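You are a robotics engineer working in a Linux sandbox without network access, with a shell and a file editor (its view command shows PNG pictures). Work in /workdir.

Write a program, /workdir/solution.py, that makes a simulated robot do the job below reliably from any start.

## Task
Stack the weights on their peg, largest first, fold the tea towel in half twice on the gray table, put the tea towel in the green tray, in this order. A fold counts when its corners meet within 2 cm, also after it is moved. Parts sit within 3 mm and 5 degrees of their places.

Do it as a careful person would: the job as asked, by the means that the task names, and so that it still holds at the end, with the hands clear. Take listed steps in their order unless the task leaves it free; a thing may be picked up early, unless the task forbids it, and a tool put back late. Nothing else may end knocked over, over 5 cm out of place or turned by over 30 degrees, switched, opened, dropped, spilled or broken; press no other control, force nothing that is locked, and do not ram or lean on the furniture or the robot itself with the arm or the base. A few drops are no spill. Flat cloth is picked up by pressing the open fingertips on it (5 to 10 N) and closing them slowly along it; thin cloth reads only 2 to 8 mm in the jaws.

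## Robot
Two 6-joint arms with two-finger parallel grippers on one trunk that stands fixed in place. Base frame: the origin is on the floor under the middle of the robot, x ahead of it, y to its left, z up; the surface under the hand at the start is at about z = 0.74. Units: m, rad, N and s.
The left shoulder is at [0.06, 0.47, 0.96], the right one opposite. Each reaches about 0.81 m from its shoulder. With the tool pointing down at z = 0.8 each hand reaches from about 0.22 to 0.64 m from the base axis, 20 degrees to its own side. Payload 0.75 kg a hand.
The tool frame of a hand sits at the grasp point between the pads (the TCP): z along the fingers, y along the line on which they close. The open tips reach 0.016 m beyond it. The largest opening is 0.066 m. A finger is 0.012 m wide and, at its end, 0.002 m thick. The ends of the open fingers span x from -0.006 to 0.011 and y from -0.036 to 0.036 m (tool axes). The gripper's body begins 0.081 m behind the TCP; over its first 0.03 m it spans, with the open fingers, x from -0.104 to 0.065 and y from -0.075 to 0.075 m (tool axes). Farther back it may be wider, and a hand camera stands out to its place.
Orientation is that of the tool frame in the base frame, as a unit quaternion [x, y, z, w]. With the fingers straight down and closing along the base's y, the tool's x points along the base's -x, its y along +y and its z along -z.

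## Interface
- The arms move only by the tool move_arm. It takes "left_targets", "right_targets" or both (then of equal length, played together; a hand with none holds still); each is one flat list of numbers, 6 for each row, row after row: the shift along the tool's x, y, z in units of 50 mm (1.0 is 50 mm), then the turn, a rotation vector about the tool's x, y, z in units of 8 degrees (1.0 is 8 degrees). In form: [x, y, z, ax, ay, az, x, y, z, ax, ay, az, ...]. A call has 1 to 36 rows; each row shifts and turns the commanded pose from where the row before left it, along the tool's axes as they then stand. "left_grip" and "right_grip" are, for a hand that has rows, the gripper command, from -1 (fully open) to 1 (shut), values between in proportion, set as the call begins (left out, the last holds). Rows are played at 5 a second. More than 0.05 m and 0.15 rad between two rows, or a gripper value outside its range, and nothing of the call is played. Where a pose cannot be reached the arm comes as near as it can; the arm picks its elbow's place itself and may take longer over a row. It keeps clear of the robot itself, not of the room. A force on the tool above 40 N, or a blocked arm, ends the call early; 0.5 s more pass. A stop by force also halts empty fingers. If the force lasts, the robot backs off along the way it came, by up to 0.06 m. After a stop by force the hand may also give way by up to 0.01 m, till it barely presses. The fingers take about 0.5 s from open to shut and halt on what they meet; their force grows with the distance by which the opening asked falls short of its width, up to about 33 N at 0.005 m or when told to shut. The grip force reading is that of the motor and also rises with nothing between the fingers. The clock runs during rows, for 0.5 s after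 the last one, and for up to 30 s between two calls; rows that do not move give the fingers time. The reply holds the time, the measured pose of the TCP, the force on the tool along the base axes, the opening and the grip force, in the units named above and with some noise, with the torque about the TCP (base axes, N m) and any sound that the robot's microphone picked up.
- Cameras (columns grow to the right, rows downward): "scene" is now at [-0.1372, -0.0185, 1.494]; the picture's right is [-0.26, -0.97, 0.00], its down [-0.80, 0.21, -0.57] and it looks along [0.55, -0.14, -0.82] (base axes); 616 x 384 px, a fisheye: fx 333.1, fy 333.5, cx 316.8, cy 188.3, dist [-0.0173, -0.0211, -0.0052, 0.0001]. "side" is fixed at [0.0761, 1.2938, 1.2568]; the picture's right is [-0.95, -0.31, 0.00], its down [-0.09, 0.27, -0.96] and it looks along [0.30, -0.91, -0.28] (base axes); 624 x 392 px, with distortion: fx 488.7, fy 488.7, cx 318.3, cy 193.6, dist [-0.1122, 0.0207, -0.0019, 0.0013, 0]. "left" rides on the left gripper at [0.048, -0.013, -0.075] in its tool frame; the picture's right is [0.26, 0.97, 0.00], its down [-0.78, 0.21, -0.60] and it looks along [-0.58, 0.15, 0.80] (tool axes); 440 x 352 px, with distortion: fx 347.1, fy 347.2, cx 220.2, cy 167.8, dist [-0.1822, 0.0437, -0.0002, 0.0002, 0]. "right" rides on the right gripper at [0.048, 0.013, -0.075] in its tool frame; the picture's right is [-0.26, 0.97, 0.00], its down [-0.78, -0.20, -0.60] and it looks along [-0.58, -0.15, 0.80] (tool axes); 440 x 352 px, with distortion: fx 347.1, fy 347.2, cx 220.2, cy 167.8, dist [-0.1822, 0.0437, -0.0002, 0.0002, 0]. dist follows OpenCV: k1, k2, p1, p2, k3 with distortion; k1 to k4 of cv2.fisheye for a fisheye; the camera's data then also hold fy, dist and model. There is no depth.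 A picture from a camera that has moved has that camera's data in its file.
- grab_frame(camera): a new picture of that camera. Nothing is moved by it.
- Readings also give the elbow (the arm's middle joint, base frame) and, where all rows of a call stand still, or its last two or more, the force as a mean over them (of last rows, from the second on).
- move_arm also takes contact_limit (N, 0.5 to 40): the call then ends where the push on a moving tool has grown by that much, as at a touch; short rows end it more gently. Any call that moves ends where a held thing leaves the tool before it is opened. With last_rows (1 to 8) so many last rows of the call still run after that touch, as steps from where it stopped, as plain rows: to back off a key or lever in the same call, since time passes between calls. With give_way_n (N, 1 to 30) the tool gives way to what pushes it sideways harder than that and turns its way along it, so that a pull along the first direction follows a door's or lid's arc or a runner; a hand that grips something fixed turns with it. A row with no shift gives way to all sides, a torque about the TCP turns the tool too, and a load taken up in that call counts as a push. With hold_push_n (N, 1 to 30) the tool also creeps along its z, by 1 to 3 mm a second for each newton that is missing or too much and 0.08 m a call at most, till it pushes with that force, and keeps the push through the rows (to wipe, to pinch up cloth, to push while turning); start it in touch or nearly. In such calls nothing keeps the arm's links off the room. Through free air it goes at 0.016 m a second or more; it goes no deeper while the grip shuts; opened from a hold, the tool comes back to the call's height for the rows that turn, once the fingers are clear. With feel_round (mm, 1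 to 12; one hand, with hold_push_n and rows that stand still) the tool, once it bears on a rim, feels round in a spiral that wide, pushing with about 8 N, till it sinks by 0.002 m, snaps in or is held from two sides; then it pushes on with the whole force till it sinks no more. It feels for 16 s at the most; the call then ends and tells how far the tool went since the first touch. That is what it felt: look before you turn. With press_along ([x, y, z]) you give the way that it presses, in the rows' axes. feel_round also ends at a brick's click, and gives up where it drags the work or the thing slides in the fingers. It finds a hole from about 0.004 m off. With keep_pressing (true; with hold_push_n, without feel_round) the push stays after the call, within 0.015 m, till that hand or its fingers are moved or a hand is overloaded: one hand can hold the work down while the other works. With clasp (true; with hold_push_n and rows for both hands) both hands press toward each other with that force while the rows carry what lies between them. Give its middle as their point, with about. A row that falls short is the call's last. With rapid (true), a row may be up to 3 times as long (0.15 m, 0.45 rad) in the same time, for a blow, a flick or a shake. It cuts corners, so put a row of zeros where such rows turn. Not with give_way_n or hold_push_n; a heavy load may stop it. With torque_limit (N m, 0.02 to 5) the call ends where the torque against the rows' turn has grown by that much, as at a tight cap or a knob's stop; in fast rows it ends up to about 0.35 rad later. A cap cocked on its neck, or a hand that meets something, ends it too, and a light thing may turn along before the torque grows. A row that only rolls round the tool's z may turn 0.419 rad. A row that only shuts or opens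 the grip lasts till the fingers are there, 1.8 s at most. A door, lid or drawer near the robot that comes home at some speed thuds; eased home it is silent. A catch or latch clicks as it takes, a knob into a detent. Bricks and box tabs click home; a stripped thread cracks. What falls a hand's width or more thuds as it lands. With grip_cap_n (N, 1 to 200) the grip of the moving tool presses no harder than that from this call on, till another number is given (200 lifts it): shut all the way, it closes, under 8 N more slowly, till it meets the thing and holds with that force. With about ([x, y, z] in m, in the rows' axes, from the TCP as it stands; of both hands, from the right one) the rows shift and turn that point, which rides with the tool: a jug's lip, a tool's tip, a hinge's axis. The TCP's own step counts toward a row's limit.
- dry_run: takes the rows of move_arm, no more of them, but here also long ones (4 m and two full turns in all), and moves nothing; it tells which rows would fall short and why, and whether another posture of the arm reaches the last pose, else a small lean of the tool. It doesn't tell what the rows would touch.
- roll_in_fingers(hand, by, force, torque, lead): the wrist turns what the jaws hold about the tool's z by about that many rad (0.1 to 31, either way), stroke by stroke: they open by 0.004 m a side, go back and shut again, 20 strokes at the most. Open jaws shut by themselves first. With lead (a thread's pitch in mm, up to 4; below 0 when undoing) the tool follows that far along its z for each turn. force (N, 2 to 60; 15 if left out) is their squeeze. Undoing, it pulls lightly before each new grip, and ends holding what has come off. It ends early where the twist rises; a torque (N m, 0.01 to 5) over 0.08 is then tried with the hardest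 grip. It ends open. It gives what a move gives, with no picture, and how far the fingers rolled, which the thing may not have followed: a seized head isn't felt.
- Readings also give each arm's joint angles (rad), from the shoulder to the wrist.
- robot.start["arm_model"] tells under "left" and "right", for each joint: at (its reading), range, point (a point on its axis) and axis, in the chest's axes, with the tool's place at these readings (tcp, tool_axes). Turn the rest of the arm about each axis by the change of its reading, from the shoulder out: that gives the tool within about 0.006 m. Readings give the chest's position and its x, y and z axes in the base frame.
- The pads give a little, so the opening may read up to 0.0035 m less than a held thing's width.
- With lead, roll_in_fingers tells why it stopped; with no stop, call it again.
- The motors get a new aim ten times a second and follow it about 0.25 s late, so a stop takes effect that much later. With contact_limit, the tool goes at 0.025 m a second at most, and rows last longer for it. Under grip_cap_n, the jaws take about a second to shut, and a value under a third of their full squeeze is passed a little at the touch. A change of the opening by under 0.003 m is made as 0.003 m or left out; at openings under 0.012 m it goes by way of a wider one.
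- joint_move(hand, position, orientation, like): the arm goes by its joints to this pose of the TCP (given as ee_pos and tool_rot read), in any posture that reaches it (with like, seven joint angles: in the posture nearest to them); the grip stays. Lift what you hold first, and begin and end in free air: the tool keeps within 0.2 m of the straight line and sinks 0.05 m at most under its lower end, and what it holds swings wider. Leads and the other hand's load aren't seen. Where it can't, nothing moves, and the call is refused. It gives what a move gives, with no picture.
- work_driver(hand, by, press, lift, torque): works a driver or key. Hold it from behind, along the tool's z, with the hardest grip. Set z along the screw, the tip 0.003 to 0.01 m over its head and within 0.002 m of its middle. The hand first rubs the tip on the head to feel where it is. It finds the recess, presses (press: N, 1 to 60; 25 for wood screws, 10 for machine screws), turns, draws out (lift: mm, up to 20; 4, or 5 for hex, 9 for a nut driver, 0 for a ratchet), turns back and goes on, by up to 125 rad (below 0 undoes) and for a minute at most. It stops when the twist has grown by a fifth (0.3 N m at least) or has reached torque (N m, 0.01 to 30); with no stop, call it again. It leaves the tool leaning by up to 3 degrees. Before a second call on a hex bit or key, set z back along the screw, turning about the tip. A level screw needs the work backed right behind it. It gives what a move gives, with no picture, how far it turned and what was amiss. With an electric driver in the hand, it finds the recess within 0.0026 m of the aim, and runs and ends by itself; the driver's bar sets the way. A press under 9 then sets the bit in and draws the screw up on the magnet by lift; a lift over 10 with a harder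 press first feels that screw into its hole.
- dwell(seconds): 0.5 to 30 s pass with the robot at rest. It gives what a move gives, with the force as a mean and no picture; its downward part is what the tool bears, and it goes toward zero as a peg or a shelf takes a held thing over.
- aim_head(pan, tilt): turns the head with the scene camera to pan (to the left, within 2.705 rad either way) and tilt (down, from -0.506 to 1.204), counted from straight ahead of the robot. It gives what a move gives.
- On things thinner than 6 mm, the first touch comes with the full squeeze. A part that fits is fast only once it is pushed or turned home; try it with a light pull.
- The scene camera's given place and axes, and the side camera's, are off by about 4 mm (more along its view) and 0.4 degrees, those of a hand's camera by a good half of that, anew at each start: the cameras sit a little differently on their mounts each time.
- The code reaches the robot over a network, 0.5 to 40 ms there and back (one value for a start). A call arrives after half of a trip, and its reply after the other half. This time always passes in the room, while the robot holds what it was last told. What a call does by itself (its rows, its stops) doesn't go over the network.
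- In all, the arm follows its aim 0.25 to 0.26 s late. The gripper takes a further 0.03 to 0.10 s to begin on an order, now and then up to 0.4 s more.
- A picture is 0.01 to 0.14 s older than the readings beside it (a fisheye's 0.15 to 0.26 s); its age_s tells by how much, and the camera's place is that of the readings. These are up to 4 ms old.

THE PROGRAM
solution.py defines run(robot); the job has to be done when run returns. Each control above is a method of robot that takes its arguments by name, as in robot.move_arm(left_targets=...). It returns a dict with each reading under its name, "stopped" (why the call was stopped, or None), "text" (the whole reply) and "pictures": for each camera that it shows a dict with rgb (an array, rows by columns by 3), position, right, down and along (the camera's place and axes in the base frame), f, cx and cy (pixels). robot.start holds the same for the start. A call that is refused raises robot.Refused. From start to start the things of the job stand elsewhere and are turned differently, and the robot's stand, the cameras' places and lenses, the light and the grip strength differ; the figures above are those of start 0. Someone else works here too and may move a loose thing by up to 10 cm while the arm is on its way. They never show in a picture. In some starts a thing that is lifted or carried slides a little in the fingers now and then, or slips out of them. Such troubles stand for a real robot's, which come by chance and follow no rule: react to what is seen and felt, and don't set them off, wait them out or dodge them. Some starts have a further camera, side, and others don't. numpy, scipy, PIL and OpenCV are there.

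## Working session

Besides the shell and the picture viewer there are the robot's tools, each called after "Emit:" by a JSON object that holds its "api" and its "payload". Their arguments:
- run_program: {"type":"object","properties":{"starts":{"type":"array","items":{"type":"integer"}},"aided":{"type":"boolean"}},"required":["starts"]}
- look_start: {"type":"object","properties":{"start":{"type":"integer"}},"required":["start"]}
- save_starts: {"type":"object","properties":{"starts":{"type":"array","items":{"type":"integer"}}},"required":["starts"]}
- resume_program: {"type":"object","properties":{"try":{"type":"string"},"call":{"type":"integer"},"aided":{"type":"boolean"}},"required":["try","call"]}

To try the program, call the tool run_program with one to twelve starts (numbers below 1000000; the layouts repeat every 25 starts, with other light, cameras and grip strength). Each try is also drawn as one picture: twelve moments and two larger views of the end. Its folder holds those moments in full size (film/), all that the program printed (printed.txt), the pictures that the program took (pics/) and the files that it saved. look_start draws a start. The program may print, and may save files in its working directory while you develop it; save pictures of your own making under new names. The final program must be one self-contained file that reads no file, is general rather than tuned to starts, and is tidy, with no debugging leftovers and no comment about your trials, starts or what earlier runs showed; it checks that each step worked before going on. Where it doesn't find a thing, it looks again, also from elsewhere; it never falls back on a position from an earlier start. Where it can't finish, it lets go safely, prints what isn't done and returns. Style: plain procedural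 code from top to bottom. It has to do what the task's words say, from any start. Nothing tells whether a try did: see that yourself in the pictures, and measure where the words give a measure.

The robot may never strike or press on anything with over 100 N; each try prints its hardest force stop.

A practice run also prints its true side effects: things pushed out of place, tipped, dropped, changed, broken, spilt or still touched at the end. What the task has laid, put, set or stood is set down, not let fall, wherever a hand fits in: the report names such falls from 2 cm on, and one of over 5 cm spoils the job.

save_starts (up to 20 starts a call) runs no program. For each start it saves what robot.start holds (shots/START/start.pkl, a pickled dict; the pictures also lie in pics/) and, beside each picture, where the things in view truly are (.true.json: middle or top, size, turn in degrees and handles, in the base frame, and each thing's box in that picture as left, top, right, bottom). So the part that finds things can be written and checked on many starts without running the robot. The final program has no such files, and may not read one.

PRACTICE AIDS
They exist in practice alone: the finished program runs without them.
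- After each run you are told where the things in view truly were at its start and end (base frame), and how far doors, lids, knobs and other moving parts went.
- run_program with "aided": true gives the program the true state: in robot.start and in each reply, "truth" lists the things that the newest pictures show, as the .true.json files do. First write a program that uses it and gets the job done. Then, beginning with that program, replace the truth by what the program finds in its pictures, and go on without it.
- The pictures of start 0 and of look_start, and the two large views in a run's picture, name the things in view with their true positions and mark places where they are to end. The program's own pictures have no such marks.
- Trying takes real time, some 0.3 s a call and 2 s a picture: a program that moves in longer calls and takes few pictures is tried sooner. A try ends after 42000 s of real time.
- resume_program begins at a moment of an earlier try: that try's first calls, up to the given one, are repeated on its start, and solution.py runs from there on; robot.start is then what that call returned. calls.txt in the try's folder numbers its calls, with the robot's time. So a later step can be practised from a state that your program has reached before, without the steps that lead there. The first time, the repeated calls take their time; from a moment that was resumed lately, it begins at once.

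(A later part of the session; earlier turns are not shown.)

```bash
cd /workdir && cat src/10_head.py src/20_geom.py src/30_motion.py
```

```text
"""Stack the ring weights on their peg, fold the tea towel twice and lay it in the green tray.

The arms and cameras are first calibrated on the towel's stripes. The left hand then threads the weights, measuring each
weight and the peg with its camera. Both hands lift the towel by its middle line for the first fold; the right hand lays
one end onto the other for the second fold and draws the folded towel into the tray.

Poses are 4 x 4 matrices in the base frame unless said otherwise. Units are m, rad, N and s.
"""
import cv2
import numpy as np
from scipy.linalg import block_diag
from scipy.optimize import least_squares
from scipy.spatial.transform import Rotation

AHEAD, LEFT, UP = np.eye(3)
TABLE_Z = 0.74

# The robot; points on the hand are in the tool frame.
JOINTS = [0, 1, 3, 4, 5, 6]
REACH = 0.585
OPENING = 0.066
FINGERTIPS = np.array([0.003, 0.0, 0.016])
FINGER_CORNER = np.array([0.009, 0.033, 0.016])
HAND_OUTLINE = np.array([[-0.104, 0.0, -0.1], [0.065, 0.0, -0.1], [0.0, -0.075, -0.1], [0.0, 0.075, -0.1]])
TRUNK_FRONT = 0.178
BEARING_FORCE = 14
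HEAD_TILT = 0.88

# The weights, largest first, their stand and the board under it. Hues are (middle, spread) in degrees.
WEIGHTS = ["blue", "orange", "purple", "yellow", "red"]
RADIUS = dict(blue=0.029, orange=0.0255, purple=0.022, yellow=0.0185, red=0.015, stand=0.04)
HUE = dict(blue=(222, 15), orange=(24, 8), purple=(264, 17), yellow=(52, 9), red=(2, 12), stand=(26, 8))
THICKNESS, BORE = 0.014, 0.006
BASE_HEIGHT, PEG_TOP, PEG_RADIUS = 0.012, 0.092, 0.005
WEIGHT_HOLD = np.array([0.003, 0.0, 0.0113])
LEAN_ALLOWANCE = 0.005
SAFE_HEIGHT = 0.14
BOARD_HALF = np.array([0.15, 0.095])
BOARD_HEIGHT = 0.009

# The towel, its double stripes, and how it is held for the first fold, for the second, and on its way into the tray.
TOWEL_LENGTH, TOWEL_WIDTH = 0.443, 0.316
STRIPE, STRIPE_INSET, CROSSING_SPAN = 0.0067, 0.043, 0.2365
PINCH_INSET = 0.0145
END_HOLD, END_DEPTH, END_LEAN = 0.07, 0.029, -0.2
CREASE_PLACE, CREASE_TILT, CREASE_STEER = 0.073, 0.33, -0.16

# The tray.
TRAY_HALF = np.array([0.135, 0.115])
TRAY_HEIGHT = 0.03


class Trouble(Exception):
    """A step of the job could not be done."""
# ---------------------------------------------------------------- geometry

def unit(v):
    v = np.asarray(v, float)
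    return v / (np.linalg.norm(v, axis=-1, keepdims=True) + 1e-12)


def turn(vector):
    return cv2.Rodrigues(np.asarray(vector, float))[0]


def turn_vector(matrix):
    return Rotation.from_matrix(matrix).as_rotvec()


def swing(a, b):
    """The smallest turn that takes one direction to another."""
    return turn(unit(np.cross(a, b)) * np.arccos(np.clip(unit(a) @ unit(b), -1, 1)))


def frame(position, rotation=np.eye(3)):
    pose = np.eye(4)
    pose[:3, :3], pose[:3, 3] = rotation, position
    return pose


def carry(pose, points):
    return np.asarray(points) @ pose[:3, :3].T + pose[:3, 3]


def shifted(pose, by):
    return frame(pose[:3, 3] + by, pose[:3, :3])


def between(a, b, part):
    turned = turn(part * turn_vector(b[:3, :3] @ a[:3, :3].T)) @ a[:3, :3]
    return frame(a[:3, 3] + part * (b[:3, 3] - a[:3, 3]), turned)


def heading(angle):
    return np.array([np.cos(angle), np.sin(angle), 0.0])


def bearing(vector):
    return np.arctan2(vector[1], vector[0])


def on_table(point, height=0.0):
    return np.array([point[0], point[1], TABLE_Z + height])


def pointing(along, closing):
    """Tool axes with the fingers along one direction, closing as nearly as can be along another."""
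    along = unit(along)
    closing = unit(closing - along * (closing @ along))
    return np.c_[np.cross(closing, along), closing, along]


def attitude(yaw, lean=0.0, toward=None):
    """Tool axes with the hand camera facing `yaw` and the fingers leaning from straight down `toward` a bearing."""
    pivot = np.cross(heading(yaw if toward is None else toward), UP)
    return turn(lean * pivot) @ turn(yaw * UP) @ np.diag([-1.0, 1.0, -1.0])


# ---------------------------------------------------------------- cameras

def reported_pose(picture):
    axes = np.array([picture["right"], picture["down"], picture["along"]]).T
    return frame(picture["position"], Rotation.from_matrix(axes).as_matrix())


def project(picture, points, pose=None):
    """Pixels of base-frame points; what the lens cannot see lands far outside the picture."""
    pose = picture["pose"] if pose is None else pose
    local = (np.asarray(points) - pose[:3, 3]) @ pose[:3, :3]
    depth = np.maximum(local[..., 2], 1e-4)
    x, y, k = local[..., 0] / depth, local[..., 1] / depth, picture["dist"]
    r2 = x * x + y * y + 1e-12
    if picture["model"] == "fisheye":
        t = np.arctan(np.sqrt(r2))
        gain = t * np.polyval([k[3], k[2], k[1], k[0], 1.0], t * t) / np.sqrt(r2)
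        u, v = x * gain, y * gain
    else:
        x, y, r2 = np.clip(x, -3, 3), np.clip(y, -3, 3), np.minimum(r2, 2.0)
        gain = 1 + r2 * (k[0] + r2 * (k[1] + r2 * k[4]))
        u = x * gain + 2 * k[2] * x * y + k[3] * (r2 + 2 * x * x)
        v = y * gain + k[2] * (r2 + 2 * y * y) + 2 * k[3] * x * y
    return np.stack([u * picture["f"] + picture["cx"], v * picture["fy"] + picture["cy"]], -1)


def rays(picture, pixels, pose=None):
    pose = picture["pose"] if pose is None else pose
    lens = np.array([[picture["f"], 0, picture["cx"]], [0, picture["fy"], picture["cy"]], [0, 0, 1.0]])
    pixels, k = np.asarray(pixels, float).reshape(-1, 1, 2), np.asarray(picture["dist"], float)
    if picture["model"] == "fisheye":
        flat = cv2.fisheye.undistortPoints(pixels, lens, k)
    else:
        flat = cv2.undistortPointsIter(pixels, lens, k, None, None, (cv2.TERM_CRITERIA_COUNT, 20, 0))
    return unit(np.c_[flat.reshape(-1, 2), np.ones(len(flat))]) @ pose[:3, :3].T


def on_level(picture, pixels, z, pose=None):
    """Where the rays of these pixels meet the level plane at height z."""
    pose = picture["pose"] if pose is None else pose
    way = rays(picture, pixels, pose)
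    return pose[:3, 3] + way * ((z - pose[2, 3]) / np.minimum(way[:, 2], -1e-3))[:, None]


def sample(image, pixels):
    """The image's values at a table of pixels; zero outside it."""
    parts = np.array_split(np.asarray(pixels, np.float32), 1 + len(pixels) // 30000)
    return np.concatenate([cv2.remap(image, part[..., 0], part[..., 1], cv2.INTER_LINEAR) for part in parts])


# ---------------------------------------------------------------- arm kinematics

def make_arm(robot, hand):
    start, model = robot.start, robot.start["arm_model"][hand]
    chest = frame(start["chest position"], Rotation.from_matrix(np.array(start["chest axes"]).T).as_matrix())
    tool = chest @ frame(model["tcp"], Rotation.from_matrix(np.array(model["tool_axes"]).T).as_matrix())
    at = np.array(model["at"])[JOINTS]
    arm = dict(hand=hand, at=at, q=at.copy(), range=np.array(model["range"])[JOINTS], tool=tool,
               axes=unit(np.array(model["axis"])[JOINTS]) @ chest[:3, :3].T,
               points=carry(chest, np.array(model["point"])[JOINTS]),
               given_mount=np.linalg.inv(tool) @ reported_pose(start["pictures"][hand]),
               errors=np.zeros(14), way=np.zeros(6), trim=np.zeros(6), aim=tool)
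    arm["range"][2, 0] = 0.3
    arm["range"][5] *= 0.99
    arm["shoulder"], arm["wrist"] = arm["points"][1], np.linalg.norm(tool[:3, 3] - arm["points"][4])
    take_reading(arm, start)
    return arm


def forward(arm, q):
    """Tool pose and Jacobian at these joint angles."""
    rotation, shift, axes, points = np.eye(3), np.zeros(3), [], []
    for axis, point, angle in zip(arm["axes"], arm["points"], q - arm["at"]):
        axes.append(rotation @ axis)
        points.append(rotation @ point + shift)
        rotation = rotation @ turn(axis * angle)
        shift = points[-1] - rotation @ point
    pose = frame(shift, rotation) @ arm["tool"]
    return pose, np.vstack([np.cross(axes, pose[:3, 3] - points).T, np.transpose(axes)])


def inverse(arm, pose, q):
    """Joint angles near q that bring the tool to the pose, or as near as they can."""
    for _ in range(25):
        now, jacobian = forward(arm, q)
        miss = np.r_[pose[:3, 3] - now[:3, 3], turn_vector(pose[:3, :3] @ now[:3, :3].T)]
        if np.abs(miss).max() < 2e-5:
            break
        step = np.linalg.solve(jacobian.T @ jacobian + 1e-6 * np.eye(6), jacobian.T @ miss)
        q = q + step * min(1.0, 0.4 / np.abs(step).max())
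        q[:5] = np.clip(q[:5], *arm["range"][:5].T)
    return q


def joint_errors(q, errors):
    """True minus read joint angles: fixed offsets, and the sag of shoulder and elbow as the arm reaches out."""
    forearm = np.sin(q[1] + q[2])
    return errors[:6] + np.array([0, errors[12] * (np.sin(q[1]) + forearm - 1.3), errors[13] * (forearm - 1), 0, 0, 0])


def true_pose(arm, q, errors=None):
    return forward(arm, q + joint_errors(q, arm["errors"] if errors is None else errors))[0]


def camera_mount(arm, errors):
    given = arm["given_mount"]
    return frame(given[:3, 3] + errors[6:9], turn(errors[9:12]) @ given[:3, :3])


def take_reading(arm, reply):
    hand = arm["hand"]
    arm["read"] = frame(reply[hand + "_ee_pos"], Rotation.from_quat(reply[hand + "_tool_rot"]).as_matrix())
    arm["q"] = inverse(arm, arm["read"], np.array(reply[hand + "_joint angles"])[JOINTS])
    arm["pose"] = true_pose(arm, arm["q"])
    arm["width"], arm["squeeze"] = reply[hand + "_width"], reply[hand + "_grasp_force"]
    arm["force"] = np.array(reply[hand + "_ft_force"])


def overreach(arm, pose):
    """How far the wrist would be beyond its comfortable range; negative within it."""
    out = pose[:3, 3] - arm["wrist"] * pose[:3, 2] - arm["shoulder"]
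    return np.linalg.norm(out) + 0.3 * max(0.0, -out[2] - 0.02) - REACH


def drawn_in(arm, pose, margin=0.01):
    """The pose, shifted toward the shoulder as far as reaching it needs."""
    for _ in range(3):
        inward = -heading(bearing(pose[:3, 3] - arm["wrist"] * pose[:3, 2] - arm["shoulder"]))
        pose = shifted(pose, max(0.0, overreach(arm, pose) + margin) * inward)
    return pose


def fingertips(arm):
    return carry(arm["pose"], FINGERTIPS)


def tips_at(point, axes):
    return frame(point - axes @ FINGERTIPS, axes)


def leaned_out(arm, point, axes, pivot=None, margin=0.004):
    """The pose with the fingertips at a point, leaning outward about the pivot as far as reaching it needs."""
    outward = unit(np.cross(point - arm["shoulder"], UP))
    pivot = outward if pivot is None else pivot * np.sign(pivot @ outward)
    for lean in np.arange(0, 1.0, 0.02):
        pose = tips_at(point, turn(pivot * lean) @ axes)
        if overreach(arm, pose) < -margin:
            break
    return pose
# ---------------------------------------------------------------- motion

def play(robot, plans, widths=None, **options):
    """Play equally long lists of aims, given as (arm, aims). Returns why the motion was stopped, or None."""
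    for first in range(0, len(plans[0][1]), 36):
        call = dict(options)
        for k, (arm, aims) in enumerate(plans):
            rows = []
            for aim in aims[first:first + 36]:
                step = np.linalg.inv(arm["aim"]) @ aim
                shift, twist = step[:3, 3], turn_vector(step[:3, :3])
                part = min(1.0, 0.049 / (np.linalg.norm(shift) + 1e-9), 0.145 / (np.linalg.norm(twist) + 1e-9))
                rows += [*(part * shift / 0.05), *(part * twist / np.radians(8))]
                arm["aim"] = arm["aim"] @ frame(part * shift, turn(part * twist))
            call[arm["hand"] + "_targets"] = [round(float(v), 6) for v in rows]
            if widths is not None:
                call[arm["hand"] + "_grip"] = float(np.clip(1 - 2 * widths[k] / OPENING, -1, 1))
        reply = robot.move_arm(**call)
        stopped = reply["stopped"]
        for arm, _ in plans:
            take_reading(arm, reply)
            short = any(key.startswith(arm["hand"]) and "out of reach" in key for key in reply)
            if short and np.linalg.norm(arm["aim"][:3, 3] - arm["read"][:3, 3]) > 0.025:
                stopped = stopped or f"the {arm['hand']} hand cannot reach its goal"
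            if short or reply["stopped"]:
                arm["aim"], arm["way"] = arm["read"], np.zeros(6)
        if stopped:
            return stopped
    return None


def joint_lag(q, way):
    """How far friction and gravity keep each joint from its aim, for joints that last turned this way."""
    out = np.sin(q[1] + 0.2) + np.sin(q[1] + q[2]) - 1.1
    return np.array([0.0025, 0.015 + 0.006 * out, 0.008, 0.003, 0.003, 0.003]) * way - [0, 0.003 + 0.02 * out, 0, 0, 0, 0]


def lead_aims(arm, poses):
    """Aims that take the true tool along these poses: each joint is led by as much as it lags."""
    q, aims = arm["q"], []
    for pose in poses:
        goal = inverse(arm, pose, q + joint_errors(q, arm["errors"])) - joint_errors(q, arm["errors"])
        arm["way"] = np.clip(arm["way"] + (goal - q) / 0.002, -1, 1)
        aims.append(forward(arm, np.clip(goal + joint_lag(goal, arm["way"]) + arm["trim"], *arm["range"].T))[0])
        q = goal
    return aims


def learn_trim(arm):
    """After a move through free air, note the part of the lag that joint_lag does not explain."""
    lag = inverse(arm, arm["aim"], arm["q"]) - arm["q"]
    arm["trim"] += 0.7 * (np.clip(lag - joint_lag(arm["q"], arm["way"]), -0.06, 0.06) - arm["trim"])


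def travel(robot, routes, speed=0.2, rest=1, widths=None, free=True, **options):
    """Move arms together through equally many waypoints, given as (arm, poses), easing in and out."""
    paths = [[arm["pose"]] + list(poses) for arm, poses in routes]
    legs = [max(max(np.linalg.norm(path[i + 1][:3, 3] - path[i][:3, 3]) / speed,
                    np.linalg.norm(turn_vector(path[i + 1][:3, :3] @ path[i][:3, :3].T)) / min(0.6, 6 * speed))
                for path in paths) for i in range(len(paths[0]) - 1)]
    marks = np.r_[0, np.cumsum(np.maximum(legs, 1e-6))]
    count = int(np.ceil(marks[-1] * 5)) + 1
    pace = np.minimum(1.0, 0.5 * np.minimum(np.arange(count) + 1, count - np.arange(count)))
    places = np.interp(np.cumsum(pace) / pace.sum() * marks[-1], marks, np.arange(len(marks)))
    plans = []
    for (arm, _), path in zip(routes, paths):
        index = np.minimum(places.astype(int), len(legs) - 1)
        aims = lead_aims(arm, [drawn_in(arm, between(path[i], path[i + 1], at - i), -0.008) for i, at in zip(index, places)])
        plans.append((arm, aims + aims[-1:] * rest))
    stopped = play(robot, plans, widths, **options)
    if free and not stopped:
        for arm, _ in routes:
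            learn_trim(arm)
    return stopped


def settle(robot, goals, within=0.001, tries=4, leeway=0.0):
    """Nudge hands, given as (arm, pose), till they are at the pose, with some leeway in height, or bear on something."""
    for _ in range(tries):
        plans = []
        for arm, pose in goals:
            miss = pose[:3, 3] - arm["pose"][:3, 3]
            miss[2] *= abs(miss[2]) > leeway
            if np.linalg.norm(miss * [1, 1, 0.7]) < within or arm["force"][2] > BEARING_FORCE:
                continue
            levers, step = forward(arm, arm["q"])[1][:3], np.zeros(6)
            steer = max([0, 1, 4], [0, 1, 3], key=lambda joints: abs(np.linalg.det(levers[:, joints])))
            step[steer] = np.clip(np.linalg.lstsq(levers[:, steer], miss, rcond=0.06)[0], -0.04, 0.04)
            step *= np.abs(step) * np.linalg.norm(levers, axis=0) > 0.5 * within
            way = np.where(step == 0, arm["way"], np.clip(arm["way"] + 1.5 * np.sign(step), -1, 1))
            step += joint_lag(arm["q"], way) - joint_lag(arm["q"], arm["way"])
            arm["way"] = way
            plans.append((arm, [forward(arm, inverse(arm, arm["aim"], arm["q"]) + step)[0]] * 2))
        if not plans:
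            return None
        stopped = play(robot, plans)
        if stopped:
            return stopped
    return None


def try_go(robot, arm, *poses, width=None, **options):
    return travel(robot, [(arm, poses)], widths=None if width is None else [width], **options)


def ease_down(robot, arm, pose):
    """Lower the hand gently to a pose or onto what is in its way. Returns how far above the pose it has stayed."""
    for _ in range(3):
        height = arm["pose"][2, 3]
        if not try_go(robot, arm, pose, speed=0.025, free=False, contact_limit=16) or height - arm["pose"][2, 3] < 0.002:
            break
    return arm["pose"][2, 3] - pose[2, 3]


def demand(stopped):
    if stopped:
        raise Trouble(stopped)


def go(robot, arm, *poses, **options):
    demand(try_go(robot, arm, *poses, **options))


def set_jaws(robot, arms, width, rows=3, **options):
    return play(robot, [(arm, [arm["aim"]] * rows) for arm in arms], [width] * len(arms), **options)


def hand_picture(robot, arm):
    picture = dict(robot.grab_frame(camera=arm["hand"])["pictures"][arm["hand"]])
    picture["q"] = inverse(arm, reported_pose(picture) @ np.linalg.inv(arm["given_mount"]), arm["q"])
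    picture["tool"] = true_pose(arm, picture["q"])
    picture["pose"] = picture["tool"] @ camera_mount(arm, arm["errors"])
    picture["hand"], picture["width"] = arm["hand"], arm["width"]
    return picture


def scene_picture(robot, head):
    picture = dict(robot.grab_frame(camera="scene")["pictures"]["scene"])
    picture["pose"] = reported_pose(picture) @ head
    return picture


def look_aside(robot, picture):
    """Turn the head a little from where it was for this picture, to see the table anew."""
    pan = bearing(picture["along"])
    robot.aim_head(pan=float(pan - 0.2 if pan > -0.3 else 0.2), tilt=HEAD_TILT)


def park(robot, arms):
    """Lift the hands and take them out of the head camera's view of the table."""
    routes = []
    for arm in arms:
        lifted = shifted(arm["pose"], max(0.0, TABLE_Z + 0.17 - arm["pose"][2, 3]) * UP)
        routes.append((arm, [lifted, frame([0.27, 1.4 * arm["shoulder"][1], TABLE_Z + 0.27], attitude(0.0))]))
    travel(robot, routes, widths=[OPENING] * len(arms))
```

```bash
cd /workdir && cat src/35_scene.py src/36_stripes.py src/70_main.py
```

```text
# ---------------------------------------------------------------- the table as the head camera sees it

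def greenness(rgb):
    return (rgb[..., 1] - np.maximum(rgb[..., 0], 0.5 * (rgb[..., 0] + rgb[..., 2]))) / (rgb[..., 1] + 0.1)


def table_grid(low, high, cell, z=TABLE_Z + 0.002):
    x, y = np.meshgrid(np.arange(low[0], high[0], cell), np.arange(low[1], high[1], cell), indexing="ij")
    return np.stack([x, y, np.full_like(x, z)], -1)


def disc(size):
    return cv2.getStructuringElement(cv2.MORPH_ELLIPSE, (size, size))


def opened(mask, size):
    return cv2.morphologyEx(mask.astype(np.uint8), cv2.MORPH_OPEN, disc(size)) > 0


def closed(mask, size):
    return cv2.morphologyEx(mask.astype(np.uint8), cv2.MORPH_CLOSE, disc(size)) > 0


def grown(mask, size):
    return cv2.dilate(mask.astype(np.uint8), disc(size)) > 0


def largest(mask):
    count, labels, stats, _ = cv2.connectedComponentsWithStats(mask.astype(np.uint8))
    return labels == (1 + np.argmax(stats[1:, 4]) if count > 1 else -1)


def rectangle(points):
    """Middle, unit axes and half lengths of the tightest rectangle; the long side comes first."""
    corners = cv2.boxPoints(cv2.minAreaRect((points[:, :2] * 1000).astype(np.float32))) / 1000
    corners = np.c_[corners, np.full(4, points[0, 2])]
    sides = sorted([corners[1] - corners[0], corners[2] - corners[1]], key=np.linalg.norm, reverse=True)
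    return dict(middle=corners.mean(0), axes=unit(sides), half=np.linalg.norm(sides, axis=1) / 2)


def white_of(rgb):
    """The colour that the table and the towel have in a picture."""
    flat = cv2.blur(rgb.astype(np.float32), (5, 5))[::4, ::4].reshape(-1, 3)
    tint = np.ptp(flat, axis=1) / (flat.max(1) + 1)
    pale = flat[tint <= max(0.22, np.percentile(tint, 5))]
    return np.maximum(np.median(pale[pale.min(1) >= 0.75 * np.percentile(pale.min(1), 97)], axis=0), 1)


def balanced(rgb):
    return rgb.astype(np.float32) / white_of(rgb)


def overview(picture, z=TABLE_Z + 0.002):
    grid = table_grid((0.12, -0.85), (1.0, 0.7), 0.002, z)
    return grid, sample(balanced(picture["rgb"]), project(picture, grid))


def best_box(grid, evidence, half, angles, border=0.0, allowed=True):
    """Middle and long axis of the rectangle that covers most of the evidence, and has least of it along its border; or None."""
    offsets = table_grid((-0.19, -0.19), (0.191, 0.191), 0.002, 0.0)
    best, found = 0.1, None
    for angle in np.radians(angles):
        axis = heading(angle)
        outside = np.maximum(np.abs(offsets @ axis) - half[0], np.abs(offsets @ np.cross(UP, axis)) - half[1])
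        box = 2.0 * (outside < 0) - (outside < border)
        score = allowed * cv2.filter2D(evidence, -1, box / (outside < 0).sum(), borderType=cv2.BORDER_CONSTANT)
        if score.max() > best:
            best, found = score.max(), dict(middle=grid[score > score.max() - 0.003].mean(0), axis=axis)
    print('box', round(best, 2), found and (found['middle'].round(4), np.degrees(bearing(found['axis'])).round()))  #D
    return found


def find_tray(picture, before=None):
    """The tray's footprint is green at the heights of its foot and its rim.

    If it was seen before, it may now be partly covered; it has moved only if green shows outside its former outline."""
    grid, foot = overview(picture, TABLE_Z)
    rim = overview(picture, TABLE_Z + TRAY_HEIGHT)[1]
    green = opened(closed(greenness(foot) > 0.15, 3) & closed(greenness(rim) > 0.15, 3), 7).astype(np.float32)
    pale = np.any([(view.min(2) > 0.35) & (greenness(view) < 0.15) for view in (foot, rim)], axis=0)
    if before is None:
        return best_box(grid, green - pale, TRAY_HALF, np.arange(-180, 0, 3))
    print('green outside', (depth_in(before, TRAY_HALF, grid[green > 0]) < -0.012).sum(), green.sum())  #D
    if (depth_in(before, TRAY_HALF, grid[green > 0]) < -0.012).sum() < 300:
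        return before
    angles = np.degrees(bearing(before["axis"])) + np.arange(-24, 25, 3)
    nearby = np.linalg.norm(grid - before["middle"], axis=2) < 0.12
    return best_box(grid, 5 * green - np.float32(0.3) * pale, TRAY_HALF, angles, allowed=nearby) or before


def find_board(picture, near):
    grid, view = overview(picture, TABLE_Z + BOARD_HEIGHT / 2)
    warmth = (view[..., 0] - view[..., 2]) / (view[..., 0] + 0.1)
    wood = (warmth > 0.15) & (view[..., 1] > 0.72 * view[..., 0]) & (view[..., 0] > 0.5)
    pale = (np.abs(warmth) < 0.15) & (view.min(2) > 0.4)
    return best_box(grid, wood.astype(np.float32) - pale, BOARD_HALF, np.arange(-30, 31, 2), 0.01,
                    np.linalg.norm(grid - near, axis=2) < 0.11)


def box_points(box, half, height):
    """Points all over the top of the tray or the board."""
    steps = table_grid(-half, half + 0.001, 0.005).reshape(-1, 3)
    return on_table(box["middle"], height) + steps[:, :2] @ [box["axis"], np.cross(UP, box["axis"])]


def depth_in(box, half, points):
    """How far these points lie inside the outline of the tray or the board."""
    return (half - np.abs((points - box["middle"]) @ np.c_[box["axis"], np.cross(UP, box["axis"])])).min(1)


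def find_table_edge(picture):
    """How far ahead the pale table top begins, straight in front of the robot."""
    grid, view = overview(picture, TABLE_Z)
    row = np.median(view[:, np.abs(grid[0, :, 1]) < 0.12], axis=1)
    pale = (row.min(1) > 0.4) & (np.ptp(row, axis=1) < 0.25 * row.max(1))
    return grid[np.argmax(np.convolve(pale, np.ones(12), "valid") == 12), 0, 0]


def find_stripes(picture):
    """Points on the towel's green stripes."""
    grid, view = overview(picture)
    green = greenness(view)
    solid = grown(opened(closed(green > 0.15, 3), 17), 13)
    pale = cv2.blur((view.min(2) > 0.6).astype(np.float32), (21, 21)) > 0.35
    stripes = (cv2.GaussianBlur(green, (0, 0), 1.5) > 0.07) & pale & ~solid
    return grid[stripes & largest(grown(stripes, 21))]


def find_flat_towel(picture):
    stripes = find_stripes(picture)
    towel = rectangle(stripes) if len(stripes) > 500 else None
    return towel if towel and towel["half"][1] > 0.1 else None
def find_crossing(picture, near, along, across, radius=0.045):
    """The middle of the crossing of the double stripes that lies near a point, in the plane of two directions; or None."""
    steps = np.arange(-radius - 0.022, radius + 0.022, 0.001)
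    grid = near + steps[:, None, None] * along + steps[None, :, None] * across
    green = np.clip((greenness(balanced(picture["rgb"])) - 0.04) / 0.27, 0, 1) * ~finger_mask(picture)
    green = sample(green.astype(np.float32), project(picture, grid))
    u, v = np.mgrid[-22:23, -22:23]
    score = np.linalg.norm(grid - near, axis=2) < radius
    for middle in (0, np.pi / 2):
        best = 0
        for angle in middle + np.linspace(-0.5, 0.5, 11):
            band = np.abs(u * np.cos(angle) + v * np.sin(angle)) * 0.001 / STRIPE
            stripes, window = np.exp(-2 * (band - 1) ** 2) + np.exp(-2 * (band + 1) ** 2), np.hypot(u, v) < 22.5
            kernel = window * (stripes - stripes[window].mean())
            best = np.maximum(best, cv2.filter2D(green, -1, kernel / kernel[kernel > 0].sum()))
        score = score * np.sqrt(best)
    peak = np.unravel_index(score.argmax(), score.shape)
    print('crossing', score[peak].round(2), (grid[peak] * 1000).round(1), ((grid[peak] - near) * 1000).round(1))  #D
    return grid[peak] if score[peak] > 0.17 else None


def stripe_way(picture, crossing, way):
    """The level direction, near a given one, in which a double stripe runs from a crossing."""
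    ways = np.array([turn(angle * UP) @ way for angle in np.arange(-0.4, 0.4, 0.005)])
    lines, aside = crossing + ways[:, None] * np.arange(0.03, 0.12, 0.002)[:, None], STRIPE * np.cross(UP, way)
    green = greenness(balanced(picture["rgb"]))
    return ways[sum(sample(green, project(picture, lines + side * aside)) for side in (1, -1)).sum(1).argmax()]
# ---------------------------------------------------------------- the job

def let_go(robot, arms):
    """Set down whatever the hands hold and take them away."""
    for arm in arms:
        if arm["squeeze"] > 3 and arm["width"] > 0.0008:
            ease_down(robot, arm, shifted(arm["pose"], on_table(fingertips(arm), 0.01) - fingertips(arm)))
            set_jaws(robot, [arm], min(OPENING, arm["width"] + 0.02))
    park(robot, arms)


def run(robot):
    arms = [make_arm(robot, hand) for hand in ("left", "right")]
    undone = ["stacking the weights", "folding the tea towel", "putting the tea towel in the tray"]
    try:
        head = calibrate(robot, arms)
        note('cal', arms=arms, head=head)  #D
        stand = stack_weights(robot, arms[0], head)
        note('stand', stand=stand)  #D
        undone.pop(0)
        crossing, out = fold_towel(robot, arms, head, stand)
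        undone.pop(0)
        put_in_tray(robot, arms, head, crossing, out)
        print("The weights are stacked and the folded tea towel lies in the tray.")
    except (Trouble, robot.Refused, ValueError, cv2.error) as trouble:
        print(f"Not done: {', '.join(undone)} ({trouble}).")
        let_go(robot, arms)
```

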